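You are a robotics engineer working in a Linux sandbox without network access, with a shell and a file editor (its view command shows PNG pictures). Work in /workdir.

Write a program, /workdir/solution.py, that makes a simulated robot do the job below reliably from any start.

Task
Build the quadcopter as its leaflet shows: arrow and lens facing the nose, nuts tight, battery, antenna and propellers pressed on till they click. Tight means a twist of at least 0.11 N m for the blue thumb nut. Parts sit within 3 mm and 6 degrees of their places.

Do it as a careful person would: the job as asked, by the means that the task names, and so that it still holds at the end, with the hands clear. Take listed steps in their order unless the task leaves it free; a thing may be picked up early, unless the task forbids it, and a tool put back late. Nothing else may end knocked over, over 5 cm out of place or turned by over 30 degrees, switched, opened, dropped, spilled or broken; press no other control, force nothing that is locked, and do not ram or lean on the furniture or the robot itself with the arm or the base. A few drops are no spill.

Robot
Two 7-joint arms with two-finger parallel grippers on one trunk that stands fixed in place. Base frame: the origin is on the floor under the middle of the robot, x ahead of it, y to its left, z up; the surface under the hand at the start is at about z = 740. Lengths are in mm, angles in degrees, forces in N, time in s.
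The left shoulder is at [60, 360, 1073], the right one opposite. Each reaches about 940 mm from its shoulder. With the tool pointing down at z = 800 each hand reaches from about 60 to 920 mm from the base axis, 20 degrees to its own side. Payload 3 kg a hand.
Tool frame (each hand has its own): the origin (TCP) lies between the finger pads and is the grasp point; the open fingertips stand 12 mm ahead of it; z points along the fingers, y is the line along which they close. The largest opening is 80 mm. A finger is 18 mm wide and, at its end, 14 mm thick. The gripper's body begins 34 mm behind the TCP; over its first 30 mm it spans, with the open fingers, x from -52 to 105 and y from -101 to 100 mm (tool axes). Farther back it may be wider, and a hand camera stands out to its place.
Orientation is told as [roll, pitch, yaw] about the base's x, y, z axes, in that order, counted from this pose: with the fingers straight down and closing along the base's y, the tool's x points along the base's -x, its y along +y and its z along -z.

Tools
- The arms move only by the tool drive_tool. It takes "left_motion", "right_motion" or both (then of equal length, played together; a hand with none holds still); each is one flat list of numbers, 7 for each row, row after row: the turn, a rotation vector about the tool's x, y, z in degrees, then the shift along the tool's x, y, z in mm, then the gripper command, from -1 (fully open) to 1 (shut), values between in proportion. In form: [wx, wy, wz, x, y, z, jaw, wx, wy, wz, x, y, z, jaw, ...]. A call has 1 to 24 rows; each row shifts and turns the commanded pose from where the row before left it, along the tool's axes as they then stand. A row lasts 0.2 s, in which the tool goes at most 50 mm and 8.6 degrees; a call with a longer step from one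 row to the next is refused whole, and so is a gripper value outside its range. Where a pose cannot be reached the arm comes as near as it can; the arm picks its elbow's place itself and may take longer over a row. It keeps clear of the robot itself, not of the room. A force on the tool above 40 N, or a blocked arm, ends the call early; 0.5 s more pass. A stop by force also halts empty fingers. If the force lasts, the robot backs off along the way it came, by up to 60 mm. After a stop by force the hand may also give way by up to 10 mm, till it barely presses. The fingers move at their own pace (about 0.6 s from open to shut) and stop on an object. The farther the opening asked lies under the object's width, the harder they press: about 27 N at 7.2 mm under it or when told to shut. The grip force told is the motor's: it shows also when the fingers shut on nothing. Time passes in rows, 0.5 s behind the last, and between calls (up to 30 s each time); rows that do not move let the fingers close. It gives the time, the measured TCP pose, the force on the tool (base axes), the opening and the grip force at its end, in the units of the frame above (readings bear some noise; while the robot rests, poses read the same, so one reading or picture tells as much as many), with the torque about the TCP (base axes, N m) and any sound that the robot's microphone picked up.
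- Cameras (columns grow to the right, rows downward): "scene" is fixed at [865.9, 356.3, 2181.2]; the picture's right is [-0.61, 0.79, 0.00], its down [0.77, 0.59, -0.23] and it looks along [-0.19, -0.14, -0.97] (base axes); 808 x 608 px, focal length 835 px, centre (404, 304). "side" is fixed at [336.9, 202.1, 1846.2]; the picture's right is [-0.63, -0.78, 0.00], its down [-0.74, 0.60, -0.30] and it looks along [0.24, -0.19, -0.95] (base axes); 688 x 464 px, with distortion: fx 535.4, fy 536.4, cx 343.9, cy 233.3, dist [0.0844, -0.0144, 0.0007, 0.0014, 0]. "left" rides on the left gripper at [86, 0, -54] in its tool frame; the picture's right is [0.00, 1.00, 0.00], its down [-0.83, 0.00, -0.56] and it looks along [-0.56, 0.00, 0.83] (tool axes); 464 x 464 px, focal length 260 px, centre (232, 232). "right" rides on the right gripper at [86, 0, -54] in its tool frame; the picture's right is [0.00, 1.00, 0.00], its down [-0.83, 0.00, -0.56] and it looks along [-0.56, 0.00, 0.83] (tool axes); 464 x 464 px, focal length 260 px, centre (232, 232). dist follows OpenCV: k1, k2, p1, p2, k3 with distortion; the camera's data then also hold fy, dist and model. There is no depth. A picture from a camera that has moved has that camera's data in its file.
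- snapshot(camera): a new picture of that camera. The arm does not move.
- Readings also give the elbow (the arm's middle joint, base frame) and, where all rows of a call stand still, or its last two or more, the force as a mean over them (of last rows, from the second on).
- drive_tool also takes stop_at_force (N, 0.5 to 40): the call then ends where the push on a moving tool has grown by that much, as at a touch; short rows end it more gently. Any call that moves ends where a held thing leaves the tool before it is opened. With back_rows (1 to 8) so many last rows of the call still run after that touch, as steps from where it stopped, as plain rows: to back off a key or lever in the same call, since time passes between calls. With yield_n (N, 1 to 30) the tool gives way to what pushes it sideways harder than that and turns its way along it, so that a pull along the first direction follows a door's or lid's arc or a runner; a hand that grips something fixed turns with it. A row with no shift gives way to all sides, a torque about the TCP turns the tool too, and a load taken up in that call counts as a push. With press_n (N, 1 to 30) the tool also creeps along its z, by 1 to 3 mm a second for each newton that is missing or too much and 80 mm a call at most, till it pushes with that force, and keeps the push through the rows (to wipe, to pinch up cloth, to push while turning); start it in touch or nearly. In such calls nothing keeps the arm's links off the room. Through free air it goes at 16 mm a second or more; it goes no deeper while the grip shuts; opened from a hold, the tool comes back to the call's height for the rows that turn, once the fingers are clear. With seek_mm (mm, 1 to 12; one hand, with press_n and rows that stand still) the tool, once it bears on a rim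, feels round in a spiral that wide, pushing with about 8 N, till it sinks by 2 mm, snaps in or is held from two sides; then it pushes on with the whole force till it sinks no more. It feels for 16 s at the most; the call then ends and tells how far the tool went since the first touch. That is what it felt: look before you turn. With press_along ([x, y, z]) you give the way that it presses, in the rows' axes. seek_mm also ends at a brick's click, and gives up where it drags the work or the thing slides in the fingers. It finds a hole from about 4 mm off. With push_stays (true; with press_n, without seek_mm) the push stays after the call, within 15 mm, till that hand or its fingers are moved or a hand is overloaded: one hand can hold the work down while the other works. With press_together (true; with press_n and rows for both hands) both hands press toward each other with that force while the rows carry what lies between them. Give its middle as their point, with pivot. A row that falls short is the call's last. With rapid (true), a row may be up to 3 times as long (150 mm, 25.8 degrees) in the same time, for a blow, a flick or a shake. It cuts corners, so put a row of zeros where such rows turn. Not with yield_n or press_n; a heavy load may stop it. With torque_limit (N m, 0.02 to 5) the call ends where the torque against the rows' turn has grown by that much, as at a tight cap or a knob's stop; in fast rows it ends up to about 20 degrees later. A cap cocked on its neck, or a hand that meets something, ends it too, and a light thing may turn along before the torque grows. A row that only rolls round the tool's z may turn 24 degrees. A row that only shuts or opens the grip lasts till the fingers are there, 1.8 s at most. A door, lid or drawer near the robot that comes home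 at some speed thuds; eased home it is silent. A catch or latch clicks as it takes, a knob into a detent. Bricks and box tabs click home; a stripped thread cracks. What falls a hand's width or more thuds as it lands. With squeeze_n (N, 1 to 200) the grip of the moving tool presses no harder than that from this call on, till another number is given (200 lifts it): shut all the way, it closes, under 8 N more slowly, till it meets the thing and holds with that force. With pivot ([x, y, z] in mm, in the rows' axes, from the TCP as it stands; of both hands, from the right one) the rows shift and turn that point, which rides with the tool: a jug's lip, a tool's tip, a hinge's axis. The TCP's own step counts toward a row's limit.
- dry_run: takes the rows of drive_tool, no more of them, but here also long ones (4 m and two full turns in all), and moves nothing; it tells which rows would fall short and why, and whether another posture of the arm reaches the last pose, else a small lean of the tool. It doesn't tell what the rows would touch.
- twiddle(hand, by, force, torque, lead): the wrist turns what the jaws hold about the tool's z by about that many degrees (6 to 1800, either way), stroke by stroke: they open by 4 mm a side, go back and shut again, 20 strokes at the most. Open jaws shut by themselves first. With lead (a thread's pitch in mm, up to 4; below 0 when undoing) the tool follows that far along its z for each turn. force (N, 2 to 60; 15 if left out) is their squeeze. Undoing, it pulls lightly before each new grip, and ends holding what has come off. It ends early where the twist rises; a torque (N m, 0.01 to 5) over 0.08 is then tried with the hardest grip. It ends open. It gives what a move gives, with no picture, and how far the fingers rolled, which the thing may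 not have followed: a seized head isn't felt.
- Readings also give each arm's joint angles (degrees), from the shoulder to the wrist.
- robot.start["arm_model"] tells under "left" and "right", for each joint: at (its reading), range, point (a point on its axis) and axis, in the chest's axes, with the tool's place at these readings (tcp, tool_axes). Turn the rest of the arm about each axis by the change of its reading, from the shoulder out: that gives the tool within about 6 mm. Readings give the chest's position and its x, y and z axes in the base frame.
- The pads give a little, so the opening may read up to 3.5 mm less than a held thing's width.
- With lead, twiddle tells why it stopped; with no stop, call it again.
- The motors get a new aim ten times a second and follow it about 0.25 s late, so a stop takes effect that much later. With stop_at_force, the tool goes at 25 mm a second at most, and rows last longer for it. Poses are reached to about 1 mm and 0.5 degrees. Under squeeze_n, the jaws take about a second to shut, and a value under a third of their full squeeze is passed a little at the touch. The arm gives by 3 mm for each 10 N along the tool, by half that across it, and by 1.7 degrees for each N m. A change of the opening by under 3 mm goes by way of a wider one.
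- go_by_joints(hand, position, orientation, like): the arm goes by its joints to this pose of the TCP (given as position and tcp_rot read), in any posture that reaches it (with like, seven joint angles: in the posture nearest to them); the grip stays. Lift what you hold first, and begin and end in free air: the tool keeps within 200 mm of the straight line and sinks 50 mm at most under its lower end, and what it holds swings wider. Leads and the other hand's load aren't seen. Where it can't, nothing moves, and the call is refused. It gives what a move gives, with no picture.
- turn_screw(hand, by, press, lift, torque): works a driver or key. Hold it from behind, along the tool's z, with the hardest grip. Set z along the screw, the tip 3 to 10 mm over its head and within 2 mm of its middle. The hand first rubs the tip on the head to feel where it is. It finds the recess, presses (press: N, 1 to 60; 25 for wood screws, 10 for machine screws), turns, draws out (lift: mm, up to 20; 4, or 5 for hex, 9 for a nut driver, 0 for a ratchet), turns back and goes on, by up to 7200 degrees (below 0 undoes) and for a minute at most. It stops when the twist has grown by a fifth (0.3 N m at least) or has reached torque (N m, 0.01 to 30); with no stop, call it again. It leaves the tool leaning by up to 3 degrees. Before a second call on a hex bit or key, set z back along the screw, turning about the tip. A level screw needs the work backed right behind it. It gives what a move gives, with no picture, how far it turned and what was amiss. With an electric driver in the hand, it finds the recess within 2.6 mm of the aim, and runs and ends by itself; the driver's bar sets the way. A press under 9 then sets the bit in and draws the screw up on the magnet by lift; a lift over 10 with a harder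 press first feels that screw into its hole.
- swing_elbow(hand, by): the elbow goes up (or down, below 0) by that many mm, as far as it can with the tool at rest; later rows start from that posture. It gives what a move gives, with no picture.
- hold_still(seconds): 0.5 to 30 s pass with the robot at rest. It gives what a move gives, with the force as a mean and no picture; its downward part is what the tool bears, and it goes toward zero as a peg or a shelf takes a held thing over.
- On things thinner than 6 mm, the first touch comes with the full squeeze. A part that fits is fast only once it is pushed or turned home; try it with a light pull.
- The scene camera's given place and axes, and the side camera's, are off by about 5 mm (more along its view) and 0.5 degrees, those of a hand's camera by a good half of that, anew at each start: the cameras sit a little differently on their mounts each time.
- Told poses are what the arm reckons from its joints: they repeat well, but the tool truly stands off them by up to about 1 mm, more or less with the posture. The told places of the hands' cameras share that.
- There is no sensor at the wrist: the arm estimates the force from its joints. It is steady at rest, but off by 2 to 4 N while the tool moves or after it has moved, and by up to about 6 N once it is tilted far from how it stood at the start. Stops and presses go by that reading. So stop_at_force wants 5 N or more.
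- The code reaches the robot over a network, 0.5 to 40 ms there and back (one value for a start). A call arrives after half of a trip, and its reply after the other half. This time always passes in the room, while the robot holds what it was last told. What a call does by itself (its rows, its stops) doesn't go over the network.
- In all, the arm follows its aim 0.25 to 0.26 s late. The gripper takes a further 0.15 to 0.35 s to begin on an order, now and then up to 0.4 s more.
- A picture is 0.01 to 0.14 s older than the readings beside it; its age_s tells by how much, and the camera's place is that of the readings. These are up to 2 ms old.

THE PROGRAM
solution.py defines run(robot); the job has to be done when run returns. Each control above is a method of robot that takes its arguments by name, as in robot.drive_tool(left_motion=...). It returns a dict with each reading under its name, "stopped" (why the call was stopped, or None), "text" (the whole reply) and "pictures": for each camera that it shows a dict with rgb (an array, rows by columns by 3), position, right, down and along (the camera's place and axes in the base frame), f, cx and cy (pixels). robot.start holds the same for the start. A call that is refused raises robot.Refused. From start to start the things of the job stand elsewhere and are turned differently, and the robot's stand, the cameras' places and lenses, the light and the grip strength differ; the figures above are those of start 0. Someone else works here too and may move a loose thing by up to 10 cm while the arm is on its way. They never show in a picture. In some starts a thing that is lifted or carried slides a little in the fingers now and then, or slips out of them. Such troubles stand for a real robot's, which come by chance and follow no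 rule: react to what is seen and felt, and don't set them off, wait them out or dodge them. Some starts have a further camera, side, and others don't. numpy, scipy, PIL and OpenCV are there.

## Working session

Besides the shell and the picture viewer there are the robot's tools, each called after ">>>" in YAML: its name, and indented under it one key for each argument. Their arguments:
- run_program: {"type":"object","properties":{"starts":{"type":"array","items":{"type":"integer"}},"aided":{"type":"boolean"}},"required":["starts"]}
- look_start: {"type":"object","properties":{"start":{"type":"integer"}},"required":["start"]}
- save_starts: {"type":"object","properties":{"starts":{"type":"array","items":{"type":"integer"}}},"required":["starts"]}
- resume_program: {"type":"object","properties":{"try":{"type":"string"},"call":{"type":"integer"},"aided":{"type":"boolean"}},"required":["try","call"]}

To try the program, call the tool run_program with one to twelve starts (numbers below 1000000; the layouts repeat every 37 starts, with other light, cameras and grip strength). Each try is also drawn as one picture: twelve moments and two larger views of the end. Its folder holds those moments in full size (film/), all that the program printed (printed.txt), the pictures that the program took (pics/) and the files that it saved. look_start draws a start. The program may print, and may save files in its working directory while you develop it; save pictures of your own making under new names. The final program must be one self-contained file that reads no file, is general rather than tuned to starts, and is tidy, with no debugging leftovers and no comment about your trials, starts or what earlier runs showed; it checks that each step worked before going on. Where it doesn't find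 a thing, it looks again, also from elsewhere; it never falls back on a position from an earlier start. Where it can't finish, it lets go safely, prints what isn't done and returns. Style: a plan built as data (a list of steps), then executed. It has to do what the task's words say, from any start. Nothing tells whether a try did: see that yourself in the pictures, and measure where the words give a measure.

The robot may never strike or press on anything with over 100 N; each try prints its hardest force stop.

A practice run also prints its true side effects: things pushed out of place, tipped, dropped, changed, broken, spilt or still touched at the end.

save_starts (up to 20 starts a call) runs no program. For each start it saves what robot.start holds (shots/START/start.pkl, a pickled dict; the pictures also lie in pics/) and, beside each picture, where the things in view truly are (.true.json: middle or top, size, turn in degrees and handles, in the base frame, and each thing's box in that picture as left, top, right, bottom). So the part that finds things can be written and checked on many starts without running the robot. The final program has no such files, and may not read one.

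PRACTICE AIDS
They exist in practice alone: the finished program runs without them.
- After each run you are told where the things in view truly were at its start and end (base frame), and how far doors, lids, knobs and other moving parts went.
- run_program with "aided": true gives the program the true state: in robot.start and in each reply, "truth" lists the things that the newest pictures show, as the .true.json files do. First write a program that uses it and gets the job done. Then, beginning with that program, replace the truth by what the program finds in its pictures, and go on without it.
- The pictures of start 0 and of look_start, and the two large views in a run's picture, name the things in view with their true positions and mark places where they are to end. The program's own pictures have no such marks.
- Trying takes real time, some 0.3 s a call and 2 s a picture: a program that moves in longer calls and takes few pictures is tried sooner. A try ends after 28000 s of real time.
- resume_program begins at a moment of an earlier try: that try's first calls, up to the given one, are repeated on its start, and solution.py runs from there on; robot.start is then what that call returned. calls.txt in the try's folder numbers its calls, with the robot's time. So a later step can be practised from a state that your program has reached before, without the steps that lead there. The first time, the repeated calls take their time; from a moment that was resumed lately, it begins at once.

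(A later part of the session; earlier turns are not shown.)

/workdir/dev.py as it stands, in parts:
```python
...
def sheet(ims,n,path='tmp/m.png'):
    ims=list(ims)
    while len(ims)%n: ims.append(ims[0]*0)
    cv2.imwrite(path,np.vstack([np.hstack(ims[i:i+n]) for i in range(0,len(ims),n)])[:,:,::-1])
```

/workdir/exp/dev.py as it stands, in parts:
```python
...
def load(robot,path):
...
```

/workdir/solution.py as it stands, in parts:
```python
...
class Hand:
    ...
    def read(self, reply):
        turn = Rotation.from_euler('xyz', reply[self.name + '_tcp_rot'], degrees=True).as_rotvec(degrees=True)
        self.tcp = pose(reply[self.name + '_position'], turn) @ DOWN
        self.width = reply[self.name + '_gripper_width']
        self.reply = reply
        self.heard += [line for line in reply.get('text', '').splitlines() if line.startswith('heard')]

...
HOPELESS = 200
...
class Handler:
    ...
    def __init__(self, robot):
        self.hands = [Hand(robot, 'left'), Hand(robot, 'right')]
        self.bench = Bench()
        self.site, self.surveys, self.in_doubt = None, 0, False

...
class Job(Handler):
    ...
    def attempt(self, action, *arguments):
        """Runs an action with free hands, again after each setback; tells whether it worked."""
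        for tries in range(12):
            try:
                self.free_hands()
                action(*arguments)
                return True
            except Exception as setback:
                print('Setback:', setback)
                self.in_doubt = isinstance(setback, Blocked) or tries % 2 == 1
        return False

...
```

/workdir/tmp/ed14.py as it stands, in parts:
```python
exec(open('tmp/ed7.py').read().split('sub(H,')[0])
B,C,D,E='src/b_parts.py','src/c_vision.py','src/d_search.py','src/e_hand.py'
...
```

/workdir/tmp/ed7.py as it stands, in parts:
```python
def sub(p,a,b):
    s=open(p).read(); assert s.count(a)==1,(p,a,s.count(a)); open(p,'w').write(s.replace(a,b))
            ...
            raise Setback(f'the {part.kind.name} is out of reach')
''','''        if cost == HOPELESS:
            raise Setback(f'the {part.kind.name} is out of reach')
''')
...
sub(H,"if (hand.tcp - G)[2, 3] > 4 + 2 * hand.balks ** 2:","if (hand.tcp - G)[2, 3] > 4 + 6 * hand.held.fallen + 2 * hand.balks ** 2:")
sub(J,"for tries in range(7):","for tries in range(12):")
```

>>> run_program:
  starts: [58,61]

```text
start 58: the program ran to its end; ended at 1256 s after 763 calls; force stops 0; side effects: none; picture: runs/043_start58/film.png
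truly, at the start (base frame, mm): carbon frame middle [616.0, -69.0, 766.0], turned -90.0 degrees; red motor arm middle [627.0, 66.0, 760.0], turned 105.0 degrees; silver motor arm middle [565.0, 171.0, 760.0], turned 5.0 degrees; red motor arm middle [725.0, 396.0, 760.0], turned -12.0 degrees; silver motor arm middle [756.0, -79.0, 760.0], turned 91.0 degrees; green power board middle [707.0, 110.0, 748.0], turned -2.0 degrees; blue flight controller middle [523.0, 278.0, 744.0], turned 99.0 degrees; white camera middle [808.0, -362.0, 754.0], turned -173.0 degrees; green canopy middle [770.0, 262.0, 750.0], turned -165.0 degrees; orange propeller middle [648.0, -214.0, 745.0], turned 180.0 degrees; green propeller middle [452.0, -48.0, 745.0], turned -46.0 degrees; orange propeller middle [910.0, -318.0, 745.0], turned -90.0 degrees; green propeller middle [429.0, -407.0, 745.0], turned 124.0 degrees; blue thumb nut middle [664.0, -321.0, 746.0], turned 160.0 degrees; blue thumb nut middle [753.0, -303.0, 746.0], turned 44.0 degrees; yellow banded battery middle [582.0, -259.0, 753.0], turned 47.0 degrees
truly, at the end (base frame, mm): carbon frame middle [451.0, 0.0, 766.0], turned -124.0 degrees; red motor arm middle [438.0, 72.0, 760.0], turned 102.0 degrees; silver motor arm middle [380.0, -16.0, 760.0], turned -167.0 degrees; red motor arm middle [467.0, -73.0, 760.0], turned -78.0 degrees; silver motor arm middle [525.0, 13.0, 760.0], turned 11.0 degrees; green power board middle [453.0, 0.0, 760.0], turned 56.0 degrees; blue flight controller middle [453.0, 0.0, 764.0], turned -124.0 degrees; white camera middle [390.0, 41.0, 758.0], turned -124.0 degrees; green canopy middle [453.0, 0.0, 770.0], turned -124.0 degrees; orange propeller middle [429.0, 117.0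, 777.0], turned 101.0 degrees; green propeller middle [335.0, -26.0, 777.0], turned 13.0 degrees; orange propeller middle [477.0, -118.0, 777.0], turned -78.0 degrees; green propeller middle [570.0, 21.0, 777.0], turned -169.0 degrees; blue thumb nut middle [416.0, 24.0, 781.0], turned 87.0 degrees; blue thumb nut middle [489.0, -26.0, 781.0], turned -55.0 degrees; yellow banded battery middle [453.0, -1.0, 788.0], turned 55.0 degrees
Setback: the hand met something over the red arm
Setback: the right hand was stopped on its way: stopped in row 9 (right hand): the held thing left the tool; the commanded pose is now the measured one
Setback: the orange propeller is out of reach
Setback: the orange propeller is out of reach
The quadcopter is built.

start 61: the program ran to its end; ended at 1037 s after 632 calls; force stops 0; side effects: none; picture: runs/043_start61/film.png
truly, at the start (base frame, mm): carbon frame middle [728.0, -88.0, 766.0], turned 178.0 degrees; red motor arm middle [476.0, 197.0, 760.0], turned 2.0 degrees; silver motor arm middle [450.0, 327.0, 760.0], turned 25.0 degrees; red motor arm middle [874.0, 370.0, 760.0], turned -94.0 degrees; silver motor arm middle [613.0, 505.0, 760.0], turned -22.0 degrees; green power board middle [706.0, 223.0, 748.0], turned 107.0 degrees; blue flight controller middle [547.0, 391.0, 744.0], turned -104.0 degrees; white camera middle [489.0, -308.0, 754.0], turned -136.0 degrees; green canopy middle [658.0, 345.0, 750.0], turned 103.0 degrees; orange propeller middle [539.0, -228.0, 745.0], turned -96.0 degrees; green propeller middle [789.0, -281.0, 745.0], turned 9.0 degrees; orange propeller middle [654.0, 51.0, 745.0], turned -179.0 degrees; green propeller middle [540.0, 1.0, 745.0], turned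 19.0 degrees; blue thumb nut middle [629.0, -357.0, 746.0], turned -69.0 degrees; blue thumb nut middle [632.0, -40.0, 746.0], turned -37.0 degrees; yellow banded battery middle [641.0, -135.0, 753.0], turned 22.0 degrees
truly, at the end (base frame, mm): carbon frame middle [449.0, 0.0, 766.0], turned 164.0 degrees; red motor arm middle [513.0, 35.0, 760.0], turned 30.0 degrees; silver motor arm middle [411.0, 63.0, 760.0], turned 121.0 degrees; red motor arm middle [384.0, -38.0, 760.0], turned -150.0 degrees; silver motor arm middle [484.0, -67.0, 760.0], turned -61.0 degrees; green power board middle [449.0, -2.0, 760.0], turned -16.0 degrees; blue flight controller middle [449.0, -2.0, 764.0], turned 164.0 degrees; white camera middle [469.0, 71.0, 758.0], turned 164.0 degrees; green canopy middle [449.0, -2.0, 770.0], turned -16.0 degrees; orange propeller middle [344.0, -61.0, 777.0], turned 30.0 degrees; green propeller middle [506.0, -107.0, 777.0], turned -61.0 degrees; orange propeller middle [552.0, 58.0, 777.0], turned -150.0 degrees; green propeller middle [388.0, 102.0, 777.0], turned -59.0 degrees; blue thumb nut middle [436.0, -44.0, 781.0], turned -118.0 degrees; blue thumb nut middle [460.0, 41.0, 781.0], turned -105.0 degrees; yellow banded battery middle [449.0, -2.0, 788.0], turned -16.0 degrees
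Setback: the red arm slipped out
Setback: the nut is not where it was
The quadcopter is built.
```

```bash
cd /workdir; ls runs/043_start58 runs/043_start58/film; ls runs/043_start58/pics | wc -l; ls runs/043_start58/pics | head -5; cat runs/043_start58/printed.txt; awk 'NR>1{d=$2-p; if(d>12) print NR, d, $0} {p=$2}' runs/043_start58/calls.txt; cat runs/043_start58/pics/$(ls runs/043_start58/pics | grep json | sed -n 30p) | head -c 600
```

```text
runs/043_start58:
calls.txt
film
film.png
pics
printed.txt
solution.py

runs/043_start58/film:
00_0s.png
01_43s.png
02_105s.png
03_150s.png
04_214s.png
05_314s.png
06_404s.png
07_554s.png
08_762s.png
09_941s.png
10_1104s.png
11_1256s.png
472
000_left.json
000_left.png
000_right.json
000_right.png
000_scene.json
Setback: the hand met something over the red arm
Setback: the right hand was stopped on its way: stopped in row 9 (right hand): the held thing left the tool; the commanded pose is now the measured one
Setback: the orange propeller is out of reach
Setback: the orange propeller is out of reach
The quadcopter is built.
40 27.7 40 82.0 s drive_tool
151 23.2 151 252.8 s drive_tool
249 20.7 249 403.5 s drive_tool
669 25.2 669 1095.2 s drive_tool
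695 21.1 695 1133.3 s drive_tool
{"position": [435.8, -313.7, 828.9], "right": [-0.868, 0.4966, -0.0014], "down": [0.4091, 0.7166, 0.5648], "along": [0.2815, 0.4897, -0.8252], "f": 259.9, "cx": 232.0, "cy": 232.0, "age_s": 0.029}
```

View /workdir/runs/043_start58/film.png

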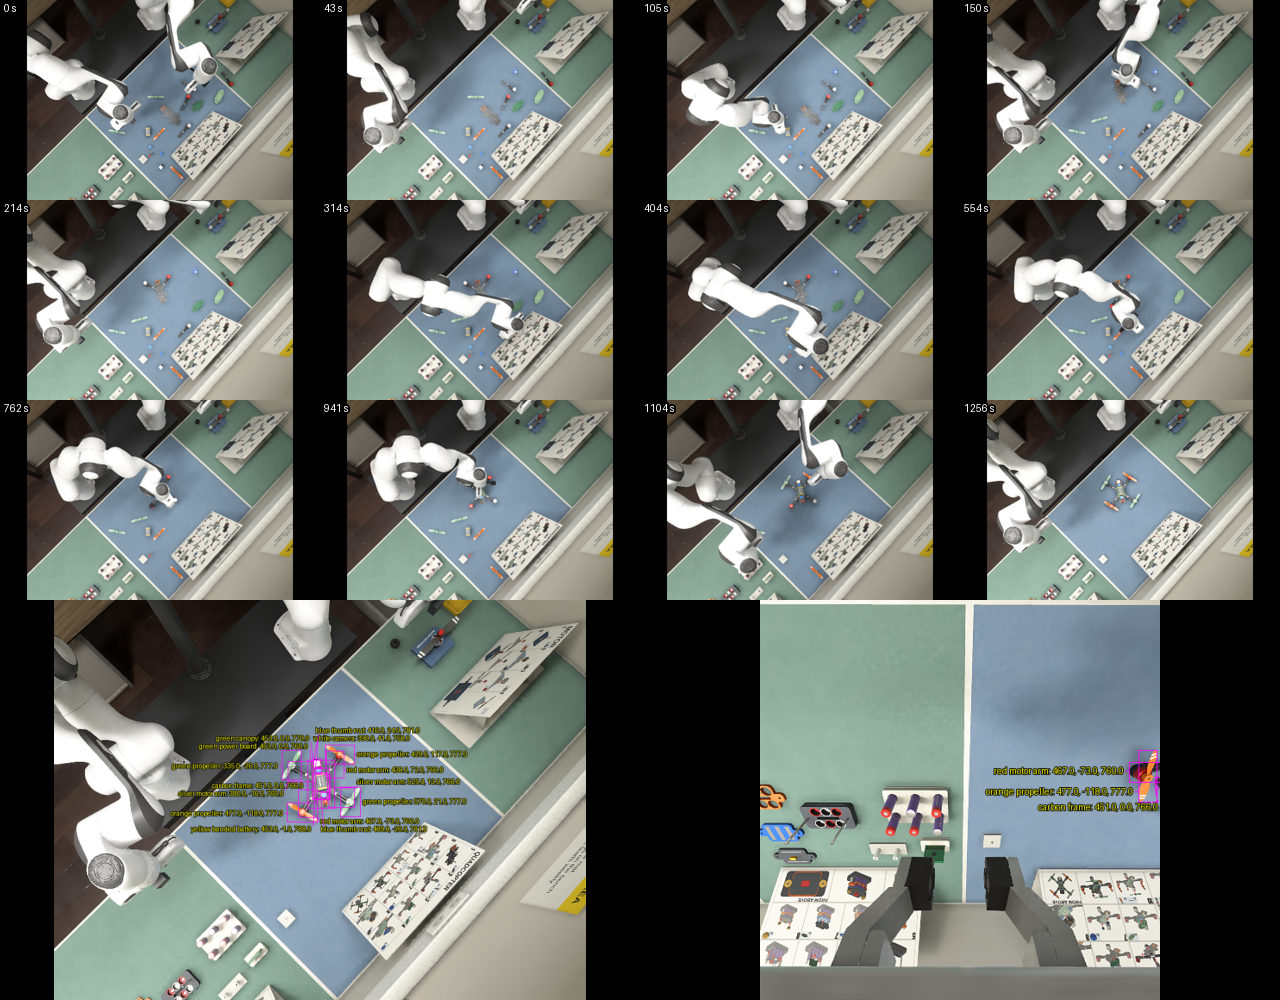

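```bash
cd /workdir && sed -n 108,130p runs/043_start58/calls.txt | tr '\n' ';'; echo; python - <<'EOF'
import glob,json,cv2,numpy as np
fs=sorted(glob.glob('/workdir/runs/043_start58/pics/*.png')); fs=[f for f in fs if not f.split('/')[-1].startswith('000')]
P=[(f,json.load(open(f[:-3]+'json'))) for f in fs]
for i,(f,j) in enumerate(P[30:56],30): print(i,f.split('/')[-1],j['position'],j['along'])
EOF
```

```text
108 182.4 s drive_tool;109 182.4 s snapshot;110 184.0 s drive_tool;111 185.5 s drive_tool;112 187.1 s drive_tool;113 188.6 s drive_tool;114 190.2 s drive_tool;115 193.5 s drive_tool;116 193.5 s snapshot;117 195.6 s drive_tool;118 196.7 s drive_tool;119 197.9 s drive_tool;120 197.9 s snapshot;121 202.5 s drive_tool;122 202.6 s snapshot;123 206.3 s drive_tool;124 207.7 s drive_tool;125 212.3 s drive_tool;126 214.1 s drive_tool;127 217.0 s drive_tool;128 217.0 s snapshot;129 217.1 s snapshot;130 218.4 s drive_tool;
30 082_right.png [312.8, 79.3, 833.1] [0.4904, -0.28, -0.8253]
31 089_right.png [311.3, 80.8, 880.1] [0.4931, -0.284, -0.8224]
32 093_left.png [607.5, 146.4, 909.1] [0.1458, -0.5445, -0.826]
33 096_left.png [609.3, 146.6, 848.5] [0.14, -0.5449, -0.8267]
34 100_left.png [607.8, 146.2, 809.2] [0.1451, -0.544, -0.8264]
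35 104_left.png [409.5, 152.8, 854.7] [0.1598, -0.5443, -0.8235]
36 106_left.png [410.7, 151.5, 821.9] [0.1546, -0.5401, -0.8273]
37 109_left.png [409.5, 151.5, 808.9] [0.1622, -0.5409, -0.8253]
38 114_left.png [409.3, 151.4, 851.5] [0.1615, -0.5408, -0.8255]
39 116_left.png [477.3, 164.2, 908.5] [0.5646, 0.052, -0.8237]
40 119_left.png [476.5, 164.8, 850.0] [0.5594, 0.0465, -0.8275]
41 123_left.png [476.5, 163.5, 808.8] [0.5629, 0.052, -0.8248]
42 128_left.png [466.3, 4.0, 855.3] [-0.5412, -0.1431, -0.8287]
43 130_left.png [467.5, 5.1, 822.6] [-0.5371, -0.1488, -0.8304]
44 138_left.png [467.0, 4.7, 809.3] [-0.5424, -0.147, -0.8271]
45 142_left.png [466.9, 4.7, 851.9] [-0.5428, -0.1471, -0.8268]
46 145_left.png [790.0, 472.4, 919.6] [-0.1169, -0.5534, -0.8247]
47 152_left.png [390.4, 465.5, 1160.5] [0.2465, 0.0046, -0.9691]
48 153_right.png [389.9, -94.9, 1159.6] [0.246, 0.0003, -0.9693]
49 155_left.png [389.3, 514.8, 1160.4] [0.2466, -0.0007, -0.9691]
50 156_right.png [389.7, -45.0, 1160.2] [0.2465, 0.0005, -0.9692]
51 158_left.png [390.5, 184.5, 1161.0] [0.2463, -0.0009, -0.9692]
52 159_right.png [390.7, -376.2, 1159.3] [0.2463, 0.0009, -0.9691]
53 161_left.png [390.0, 234.8, 1160.2] [0.2465, 0.0023, -0.9692]
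54 162_right.png [389.9, -324.4, 1160.2] [0.2465, 0.0006, -0.9692]
55 164_left.png [595.1, 184.8, 1159.7] [0.4097, -0.0038, -0.9122]
```

```bash
cd /workdir && python - <<'EOF'
import cv2,numpy as np
R='/workdir/runs/043_start58/'
a=cv2.imread(R+'pics/145_left.png'); b=cv2.imread(R+'film/04_214s.png'); c=cv2.imread(R+'pics/000_scene.png')
h=608; a=cv2.resize(a,(h,h)); c=cv2.resize(c[0:304,404:808],(808,608))
cv2.imwrite('tmp/sheet.png',np.hstack([a,c]))
EOF
```

```text
(no output)
```

View /workdir/tmp/sheet.png

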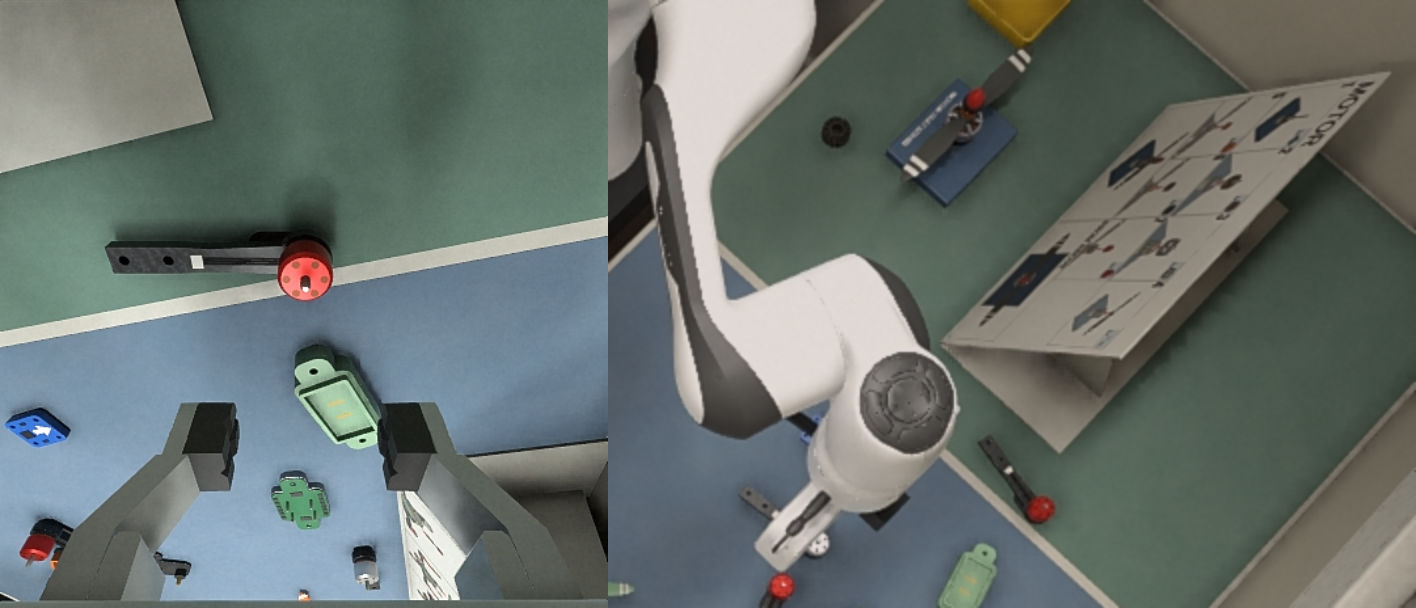

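```bash
cd /workdir && cat > tmp/ed15.py <<'EOF'
exec(open('tmp/ed7.py').read().split('sub(H,')[0])
sub(H,"self.site, self.surveys, self.in_doubt = None, 0, False","self.site, self.surveys, self.setbacks, self.in_doubt = None, 0, 0, False")
sub(H,"        if cost == HOPELESS:\n","        if not options or options[0].cost > HOPELESS * max(self.setbacks - 2, 1):\n")
sub(J,"        for tries in range(12):\n","        self.setbacks = 0\n        while self.setbacks < 12:\n")
sub(J,"                self.in_doubt = isinstance(setback, Blocked) or tries % 2 == 1\n","                self.setbacks += 1\n                self.in_doubt = isinstance(setback, Blocked) or self.setbacks % 2 == 0\n")
EOF
python tmp/ed15.py && python final.py && sed -n '/running the plan/,$p' solution.py && python tmp/t18.py 1 && cp solution.py tmp/final_A.py
```

```text
undefined []
unused ['inspect', '_', 'lay', 'lay_out', 'explore', '__init__', 'tighten', 'run', 'screw']
attrs unused set()
local explore ['step']
local inspect ['step']
2094 lines; over 130: 0 over 120: 0 max 120
    # ---- running the plan

    def attempt(self, action, *arguments):
        """Runs an action with free hands, again after each setback; tells whether it worked."""
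        self.setbacks = 0
        while self.setbacks < 12:
            try:
                self.free_hands()
                action(*arguments)
                return True
            except Exception as setback:
                print('Setback:', setback)
                self.setbacks += 1
                self.in_doubt = isinstance(setback, Blocked) or self.setbacks % 2 == 0
        return False

    def perform(self, step):
        """Does a step of the plan; first stands up what has fallen and, when in doubt, looks the table over."""
        self.set_upright()
        if self.in_doubt and self.site is not None:
            self.take_stock(self.survey())
        self.in_doubt = False
        getattr(self, step.action)(step)

    def withdraw(self):
        for hand in self.hands:
            self.park(hand)

    def execute(self, plan):
        """Runs the steps in their order and takes the hands away, empty; gives the steps that are not done."""
        left = list(plan)
        while left and self.attempt(self.perform, left[0]):
            left.pop(0)
        self.attempt(self.withdraw)
        return left


def run(robot):
    left = Job(robot).execute(PLAN)
    if left:
        print('Not done:', ', '.join(f'{step.action} {step.name}' for step in left))
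    else:
        print('The quadcopter is built.')
1 17
    put rear right propeller depth 3.2
    site [ 500. -100.] moves 6 cpu 15
```

```bash
cd /workdir && cmp solution.py tmp/final_A.py && wc -l solution.py && python -c "import ast;ast.parse(open('solution.py').read());print('ok')" && ls runs | tail -3
```

```text
2094 solution.py
ok
042_start23
043_start58
043_start61
```

>>> run_program:
  starts: [26,27,28,29,30,31]

```text
start 26: the program ran to its end; ended at 1522 s after 911 calls; force stops 0; side effects: none; picture: runs/044_start26/film.png
truly, at the start (base frame, mm): carbon frame middle [568.0, 15.0, 766.0], turned 90.0 degrees; red motor arm middle [519.0, 148.0, 760.0], turned -159.0 degrees; silver motor arm middle [740.0, 427.0, 760.0], turned 170.0 degrees; red motor arm middle [708.0, 345.0, 760.0], turned -5.0 degrees; silver motor arm middle [474.0, 223.0, 760.0], turned -173.0 degrees; green power board middle [524.0, 352.0, 748.0], turned -90.0 degrees; blue flight controller middle [884.0, 333.0, 744.0], turned -19.0 degrees; white camera middle [719.0, -47.0, 754.0], turned 89.0 degrees; green canopy middle [781.0, 247.0, 750.0], turned -60.0 degrees; orange propeller middle [563.0, -66.0, 745.0], turned 93.0 degrees; green propeller middle [368.0, -93.0, 745.0], turned 23.0 degrees; orange propeller middle [541.0, -322.0, 745.0], turned -87.0 degrees; green propeller middle [600.0, -410.0, 745.0], turned -147.0 degrees; blue thumb nut middle [641.0, -210.0, 746.0], turned -115.0 degrees; blue thumb nut middle [671.0, -60.0, 746.0], turned 125.0 degrees; yellow banded battery middle [777.0, -461.0, 753.0], turned 54.0 degrees
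truly, at the end (base frame, mm): carbon frame middle [367.0, -19.0, 766.0], turned 108.0 degrees; red motor arm middle [432.0, -53.0, 760.0], turned -25.0 degrees; silver motor arm middle [331.0, -86.0, 760.0], turned -117.0 degrees; red motor arm middle [298.0, 13.0, 760.0], turned 155.0 degrees; silver motor arm middle [398.0, 47.0, 760.0], turned 65.0 degrees; green power board middle [365.0, -20.0, 760.0], turned 108.0 degrees; white camera middle [436.0, 3.0, 758.0], turned 108.0 degrees; green canopy middle [365.0, -20.0, 770.0], turned 108.0 degrees; orange propeller middle [473.0, -72.0, 777.0], turned 154.0 degrees; green propeller middle [417.0, 88.0, 777.0], turned 65.0 degrees; orange propeller middle [257.0, 32.0, 777.0], turned -26.0 degrees; green propeller middle [311.0, -127.0, 777.0], turned -117.0 degrees; blue thumb nut middle [323.0, -33.0, 781.0], turned 157.0 degrees; blue thumb nut middle [407.0, -6.0, 781.0], turned 26.0 degrees; yellow banded battery middle [365.0, -20.0, 788.0], turned 108.0 degrees; red tipped antenna middle [297.0, -41.0, 781.0], turned -78.0 degrees
Setback: the camera is not where it was
Setback: the camera is out of reach
Setback: the camera is not where it was
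Setback: no camera is to be seen
Setback: not at its place: rear right arm
Setback: not at its place: rear right arm
Setback: not at its place: rear right arm
Setback: not at its place: rear right arm
Setback: not at its place: rear right arm
Setback: not at its place: rear right arm
The quadcopter is built.

start 27: the program ran to its end; ended at 1053 s after 665 calls; force stops 0; side effects: none; picture: runs/044_start27/film.png
truly, at the start (base frame, mm): carbon frame middle [520.0, -144.0, 766.0], turned 44.0 degrees; red motor arm middle [583.0, 34.0, 760.0], turned -77.0 degrees; silver motor arm middle [495.0, 273.0, 760.0], turned -49.0 degrees; red motor arm middle [884.0, 408.0, 760.0], turned -108.0 degrees; silver motor arm middle [691.0, 186.0, 760.0], turned -40.0 degrees; green power board middle [859.0, 239.0, 748.0], turned -110.0 degrees; blue flight controller middle [474.0, 134.0, 744.0], turned -145.0 degrees; white camera middle [474.0, -268.0, 754.0], turned 66.0 degrees; green canopy middle [725.0, -18.0, 750.0], turned 83.0 degrees; orange propeller middle [642.0, -301.0, 745.0], turned 97.0 degrees; green propeller middle [719.0, -163.0, 745.0], turned 140.0 degrees; orange propeller middle [800.0, -468.0, 745.0], turned -95.0 degrees; green propeller middle [422.0, -344.0, 745.0], turned 55.0 degrees; blue thumb nut middle [535.0, -440.0, 746.0], turned 42.0 degrees; blue thumb nut middle [635.0, -496.0, 746.0], turned -100.0 degrees; yellow banded battery middle [831.0, -393.0, 753.0], turned -155.0 degrees
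truly, at the end (base frame, mm): carbon frame middle [448.0, -62.0, 766.0], turned 10.0 degrees; red motor arm middle [407.0, -122.0, 760.0], turned -123.0 degrees; silver motor arm middle [387.0, -17.0, 760.0], turned 145.0 degrees; red motor arm middle [489.0, 2.0, 760.0], turned 57.0 degrees; silver motor arm middle [510.0, -101.0, 760.0], turned -33.0 degrees; green power board middle [448.0, -60.0, 760.0], turned -170.0 degrees; blue flight controller middle [447.0, -60.0, 764.0], turned 10.0 degrees; white camera middle [462.0, -133.0, 758.0], turned 11.0 degrees; green canopy middle [448.0, -60.0, 770.0], turned -170.0 degrees; orange propeller middle [383.0, -160.0, 777.0], turned -123.0 degrees; green propeller middle [548.0, -125.0, 777.0], turned 147.0 degrees; orange propeller middle [514.0, 40.0, 777.0], turned 65.0 degrees; green propeller middle [350.0, 9.0, 777.0], turned 144.0 degrees; blue thumb nut middle [456.0, -103.0, 781.0], turned 76.0 degrees; blue thumb nut middle [440.0, -17.0, 781.0], turned 149.0 degrees; yellow banded battery middle [448.0, -60.0, 788.0], turned -170.0 degrees
Setback: the orange propeller is not where it was
The quadcopter is built.

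start 28: the program ran to its end; ended at 1098 s after 657 calls; force stops 0; side effects: none; picture: runs/044_start28/film.png
truly, at the start (base frame, mm): carbon frame middle [498.0, 15.0, 766.0], turned 118.0 degrees; red motor arm middle [424.0, 387.0, 760.0], turned 71.0 degrees; silver motor arm middle [620.0, 303.0, 760.0], turned 9.0 degrees; red motor arm middle [580.0, 462.0, 760.0], turned -164.0 degrees; silver motor arm middle [626.0, 171.0, 760.0], turned -2.0 degrees; green power board middle [651.0, 56.0, 748.0], turned -173.0 degrees; blue flight controller middle [411.0, 140.0, 744.0], turned 16.0 degrees; white camera middle [839.0, -371.0, 754.0], turned -106.0 degrees; green canopy middle [877.0, 418.0, 750.0], turned -147.0 degrees; orange propeller middle [743.0, -223.0, 745.0], turned 90.0 degrees; green propeller middle [504.0, -162.0, 745.0], turned -101.0 degrees; orange propeller middle [477.0, -325.0, 745.0], turned 113.0 degrees; green propeller middle [629.0, -89.0, 745.0], turned -88.0 degrees; blue thumb nut middle [666.0, -149.0, 746.0], turned 132.0 degrees; blue thumb nut middle [596.0, -159.0, 746.0], turned 3.0 degrees; yellow banded battery middle [747.0, -24.0, 753.0], turned 166.0 degrees
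truly, at the end (base frame, mm): carbon frame middle [433.0, 41.0, 766.0], turned 95.0 degrees; red motor arm middle [489.0, -6.0, 760.0], turned -38.0 degrees; silver motor arm middle [383.0, -16.0, 760.0], turned -130.0 degrees; red motor arm middle [373.0, 88.0, 760.0], turned 142.0 degrees; silver motor arm middle [477.0, 99.0, 760.0], turned 52.0 degrees; green power board middle [431.0, 41.0, 760.0], turned 95.0 degrees; blue flight controller middle [431.0, 40.0, 764.0], turned 95.0 degrees; white camera middle [505.0, 48.0, 758.0], turned 95.0 degrees; green canopy middle [431.0, 41.0, 770.0], turned 95.0 degrees; orange propeller middle [524.0, -34.0, 777.0], turned 132.0 degrees; green propeller middle [354.0, -51.0, 777.0], turned 50.0 degrees; orange propeller middle [337.0, 116.0, 777.0], turned 142.0 degrees; green propeller middle [506.0, 135.0, 777.0], turned 61.0 degrees; blue thumb nut middle [387.0, 37.0, 781.0], turned 52.0 degrees; blue thumb nut middle [475.0, 45.0, 781.0], turned -18.0 degrees; yellow banded battery middle [431.0, 41.0, 788.0], turned 95.0 degrees
Setback: the left hand was stopped on its way: stopped in row 2 (left hand): the held thing left the tool; the commanded pose is now the measured one
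Setback: the red arm is not where it was
The quadcopter is built.

start 29: the program ran to its end; ended at 1107 s after 669 calls; force stops 0; side effects: none; picture: runs/044_start29/film.png
truly, at the start (base frame, mm): carbon frame middle [627.0, 90.0, 766.0], turned 1.0 degrees; red motor arm middle [469.0, 41.0, 760.0], turned 13.0 degrees; silver motor arm middle [442.0, 215.0, 760.0], turned -112.0 degrees; red motor arm middle [532.0, 362.0, 760.0], turned -4.0 degrees; silver motor arm middle [646.0, 227.0, 760.0], turned 2.0 degrees; green power board middle [812.0, 299.0, 748.0], turned -165.0 degrees; blue flight controller middle [646.0, 305.0, 744.0], turned -82.0 degrees; white camera middle [773.0, -274.0, 754.0], turned -107.0 degrees; green canopy middle [725.0, 402.0, 750.0], turned 91.0 degrees; orange propeller middle [708.0, -139.0, 745.0], turned 179.0 degrees; green propeller middle [497.0, -255.0, 745.0], turned -15.0 degrees; orange propeller middle [638.0, -287.0, 745.0], turned -72.0 degrees; green propeller middle [438.0, -367.0, 745.0], turned -79.0 degrees; blue thumb nut middle [756.0, -404.0, 746.0], turned 156.0 degrees; blue thumb nut middle [614.0, -194.0, 746.0], turned -25.0 degrees; yellow banded battery middle [537.0, -112.0, 753.0], turned 113.0 degrees
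truly, at the end (base frame, mm): carbon frame middle [420.0, -2.0, 766.0], turned -55.0 degrees; red motor arm middle [348.0, 11.0, 760.0], turned 172.0 degrees; silver motor arm middle [409.0, -75.0, 760.0], turned -99.0 degrees; red motor arm middle [495.0, -14.0, 760.0], turned -9.0 degrees; silver motor arm middle [435.0, 72.0, 760.0], turned 79.0 degrees; green power board middle [421.0, -1.0, 760.0], turned 125.0 degrees; blue flight controller middle [421.0, -1.0, 764.0], turned -55.0 degrees; white camera middle [360.0, -44.0, 758.0], turned -56.0 degrees; green canopy middle [421.0, -1.0, 770.0], turned -55.0 degrees; orange propeller middle [303.0, 17.0, 777.0], turned 171.0 degrees; green propeller middle [402.0, -120.0, 777.0], turned -99.0 degrees; orange propeller middle [540.0, -21.0, 777.0], turned -9.0 degrees; green propeller middle [443.0, 117.0, 777.0], turned 80.0 degrees; blue thumb nut middle [458.0, 24.0, 781.0], turned 163.0 degrees; blue thumb nut middle [385.0, -26.0, 781.0], turned -30.0 degrees; yellow banded battery middle [421.0, -1.0, 788.0], turned 125.0 degrees
Setback: the left hand was stopped on its way: stopped in row 11 (left hand): the held thing left the tool; the commanded pose is now the measured one
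Setback: the flight controller is not where it was
Setback: the camera slipped out
The quadcopter is built.

start 30: the program ran to its end; ended at 1027 s after 638 calls; force stops 0; side effects: none; picture: runs/044_start30/film.png
truly, at the start (base frame, mm): carbon frame middle [658.0, -18.0, 766.0], turned -97.0 degrees; red motor arm middle [452.0, 158.0, 760.0], turned 110.0 degrees; silver motor arm middle [602.0, 231.0, 760.0], turned -72.0 degrees; red motor arm middle [517.0, 341.0, 760.0], turned -166.0 degrees; silver motor arm middle [804.0, 314.0, 760.0], turned -124.0 degrees; green power board middle [719.0, 189.0, 748.0], turned -84.0 degrees; blue flight controller middle [622.0, 377.0, 744.0], turned -123.0 degrees; white camera middle [750.0, -179.0, 754.0], turned -7.0 degrees; green canopy middle [606.0, 92.0, 750.0], turned 75.0 degrees; orange propeller middle [600.0, -179.0, 745.0], turned -2.0 degrees; green propeller middle [686.0, -110.0, 745.0], turned 76.0 degrees; orange propeller middle [510.0, -165.0, 745.0], turned 0.0 degrees; green propeller middle [455.0, -412.0, 745.0], turned -87.0 degrees; blue thumb nut middle [457.0, -108.0, 746.0], turned 45.0 degrees; blue thumb nut middle [618.0, -399.0, 746.0], turned 88.0 degrees; yellow banded battery middle [824.0, -295.0, 753.0], turned 103.0 degrees
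truly, at the end (base frame, mm): carbon frame middle [371.0, -2.0, 766.0], turned -144.0 degrees; red motor arm middle [383.0, 70.0, 760.0], turned 83.0 degrees; silver motor arm middle [299.0, 7.0, 760.0], turned 173.0 degrees; red motor arm middle [362.0, -77.0, 760.0], turned -98.0 degrees; silver motor arm middle [446.0, -16.0, 760.0], turned -10.0 degrees; green power board middle [373.0, -3.0, 760.0], turned -144.0 degrees; blue flight controller middle [373.0, -3.0, 764.0], turned -144.0 degrees; white camera middle [328.0, 57.0, 758.0], turned -144.0 degrees; green canopy middle [373.0, -3.0, 770.0], turned 36.0 degrees; orange propeller middle [355.0, -122.0, 777.0], turned 82.0 degrees; green propeller middle [253.0, 12.0, 777.0], turned 173.0 degrees; orange propeller middle [388.0, 115.0, 777.0], turned 83.0 degrees; green propeller middle [491.0, -24.0, 777.0], turned -10.0 degrees; blue thumb nut middle [347.0, 32.0, 781.0], turned 0.0 degrees; blue thumb nut middle [398.0, -39.0, 781.0], turned 143.0 degrees; yellow banded battery middle [373.0, -3.0, 788.0], turned -144.0 degrees
Setback: the right hand was stopped on its way: stopped in row 7 (right hand): the held thing left the tool; the commanded pose is now the measured one
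The quadcopter is built.

start 31: the program ran to its end; ended at 1190 s after 477 calls; force stops 0; side effects: none; picture: runs/044_start31/film.png
truly, at the start (base frame, mm): carbon frame middle [494.0, -225.0, 766.0], turned 133.0 degrees; red motor arm middle [804.0, -221.0, 760.0], turned 77.0 degrees; silver motor arm middle [876.0, 217.0, 760.0], turned 106.0 degrees; red motor arm middle [451.0, -62.0, 760.0], turned -24.0 degrees; silver motor arm middle [428.0, 122.0, 760.0], turned 38.0 degrees; green power board middle [675.0, 96.0, 748.0], turned -86.0 degrees; blue flight controller middle [560.0, 365.0, 744.0], turned 26.0 degrees; white camera middle [627.0, -183.0, 754.0], turned 79.0 degrees; green canopy middle [754.0, 212.0, 750.0], turned -92.0 degrees; orange propeller middle [716.0, -86.0, 745.0], turned 118.0 degrees; green propeller middle [700.0, 26.0, 745.0], turned -94.0 degrees; orange propeller middle [461.0, -499.0, 745.0], turned -72.0 degrees; green propeller middle [689.0, -291.0, 745.0], turned -111.0 degrees; blue thumb nut middle [730.0, -398.0, 746.0], turned -130.0 degrees; blue thumb nut middle [715.0, -227.0, 746.0], turned -67.0 degrees; yellow banded battery middle [645.0, -430.0, 753.0], turned 73.0 degrees
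truly, at the end (base frame, mm): carbon frame middle [482.0, -39.0, 766.0], turned 120.0 degrees; red motor arm middle [551.0, -59.0, 760.0], turned -15.0 degrees; silver motor arm middle [461.0, -113.0, 760.0], turned -105.0 degrees; red motor arm middle [408.0, -21.0, 760.0], turned 165.0 degrees; silver motor arm middle [499.0, 32.0, 760.0], turned 75.0 degrees; green power board middle [480.0, -41.0, 761.0], turned 120.0 degrees; blue flight controller middle [481.0, -41.0, 764.0], turned 120.0 degrees; white camera middle [627.0, -183.0, 754.0], turned 79.0 degrees; green canopy middle [754.0, 212.0, 750.0], turned -92.0 degrees; orange propeller middle [716.0, -86.0, 745.0], turned 118.0 degrees; green propeller middle [700.0, 26.0, 745.0], turned -94.0 degrees; orange propeller middle [461.0, -499.0, 745.0], turned -72.0 degrees; green propeller middle [689.0, -291.0, 745.0], turned -111.0 degrees; blue thumb nut middle [730.0, -398.0, 746.0], turned -130.0 degrees; blue thumb nut middle [715.0, -227.0, 746.0], turned -67.0 degrees; yellow banded battery middle [645.0, -430.0, 753.0], turned 73.0 degrees
Setback: the camera is not where it was
Setback: the camera is out of reach
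Setback: the camera is out of reach
Setback: the camera is out of reach
Setback: the camera is not where it was
Setback: the camera is not where it was
Setback: the camera is not where it was
Setback: the camera has moved
Setback: the camera is not where it was
Setback: the camera is not where it was
Setback: no camera is to be seen
Setback: the camera is not where it was
Not done: lay camera, lay canopy, screw front nut, screw rear nut, tighten rear nut, tighten front nut, tighten rear nut, tighten front nut, click battery, click antenna, click front right propeller, click front left propeller, click rear left propeller, click rear right propeller, inspect quadcopter
```

```bash
cd /workdir && ls runs/044_start31 runs/044_start31/pics | head -150 && cat runs/044_start31/printed.txt
```

```text
runs/044_start31:
calls.txt
film
film.png
pics
printed.txt
solution.py

runs/044_start31/pics:
000_left.json
000_left.png
000_right.json
000_right.png
000_scene.json
000_scene.png
000_side.json
000_side.png
003_left.json
003_left.png
004_right.json
004_right.png
007_left.json
007_left.png
008_right.json
008_right.png
010_left.json
010_left.png
011_right.json
011_right.png
013_left.json
013_left.png
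014_right.json
014_right.png
017_left.json
017_left.png
018_right.json
018_right.png
020_left.json
020_left.png
021_right.json
021_right.png
023_left.json
023_left.png
024_right.json
024_right.png
027_left.json
027_left.png
028_right.json
028_right.png
032_right.json
032_right.png
035_right.json
035_right.png
037_right.json
037_right.png
042_left.json
042_left.png
044_left.json
044_left.png
047_left.json
047_left.png
052_right.json
052_right.png
054_right.json
054_right.png
059_right.json
059_right.png
063_right.json
063_right.png
070_right.json
070_right.png
072_right.json
072_right.png
075_right.json
075_right.png
079_right.json
079_right.png
083_right.json
083_right.png
090_right.json
090_right.png
092_right.json
092_right.png
094_right.json
094_right.png
099_right.json
099_right.png
102_right.json
102_right.png
109_right.json
109_right.png
112_right.json
112_right.png
114_right.json
114_right.png
118_right.json
118_right.png
122_right.json
122_right.png
124_right.json
124_right.png
127_right.json
127_right.png
132_right.json
132_right.png
136_left.json
136_left.png
138_left.json
138_left.png
142_left.json
142_left.png
146_left.json
146_left.png
148_left.json
148_left.png
152_left.json
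152_left.png
157_left.json
157_left.png
160_right.json
160_right.png
162_right.json
162_right.png
167_right.json
167_right.png
170_right.json
170_right.png
172_right.json
172_right.png
176_right.json
176_right.png
180_right.json
180_right.png
183_left.json
183_left.png
186_left.json
186_left.png
190_left.json
190_left.png
193_left.json
193_left.png
200_left.json
200_left.png
202_left.json
202_left.png
204_left.json
204_left.png
208_left.json
208_left.png
213_left.json
Setback: the camera is not where it was
Setback: the camera is out of reach
Setback: the camera is out of reach
Setback: the camera is out of reach
Setback: the camera is not where it was
Setback: the camera is not where it was
Setback: the camera is not where it was
Setback: the camera has moved
Setback: the camera is not where it was
Setback: the camera is not where it was
Setback: no camera is to be seen
Setback: the camera is not where it was
Not done: lay camera, lay canopy, screw front nut, screw rear nut, tighten rear nut, tighten front nut, tighten rear nut, tighten front nut, click battery, click antenna, click front right propeller, click front left propeller, click rear left propeller, click rear right propeller, inspect quadcopter
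```

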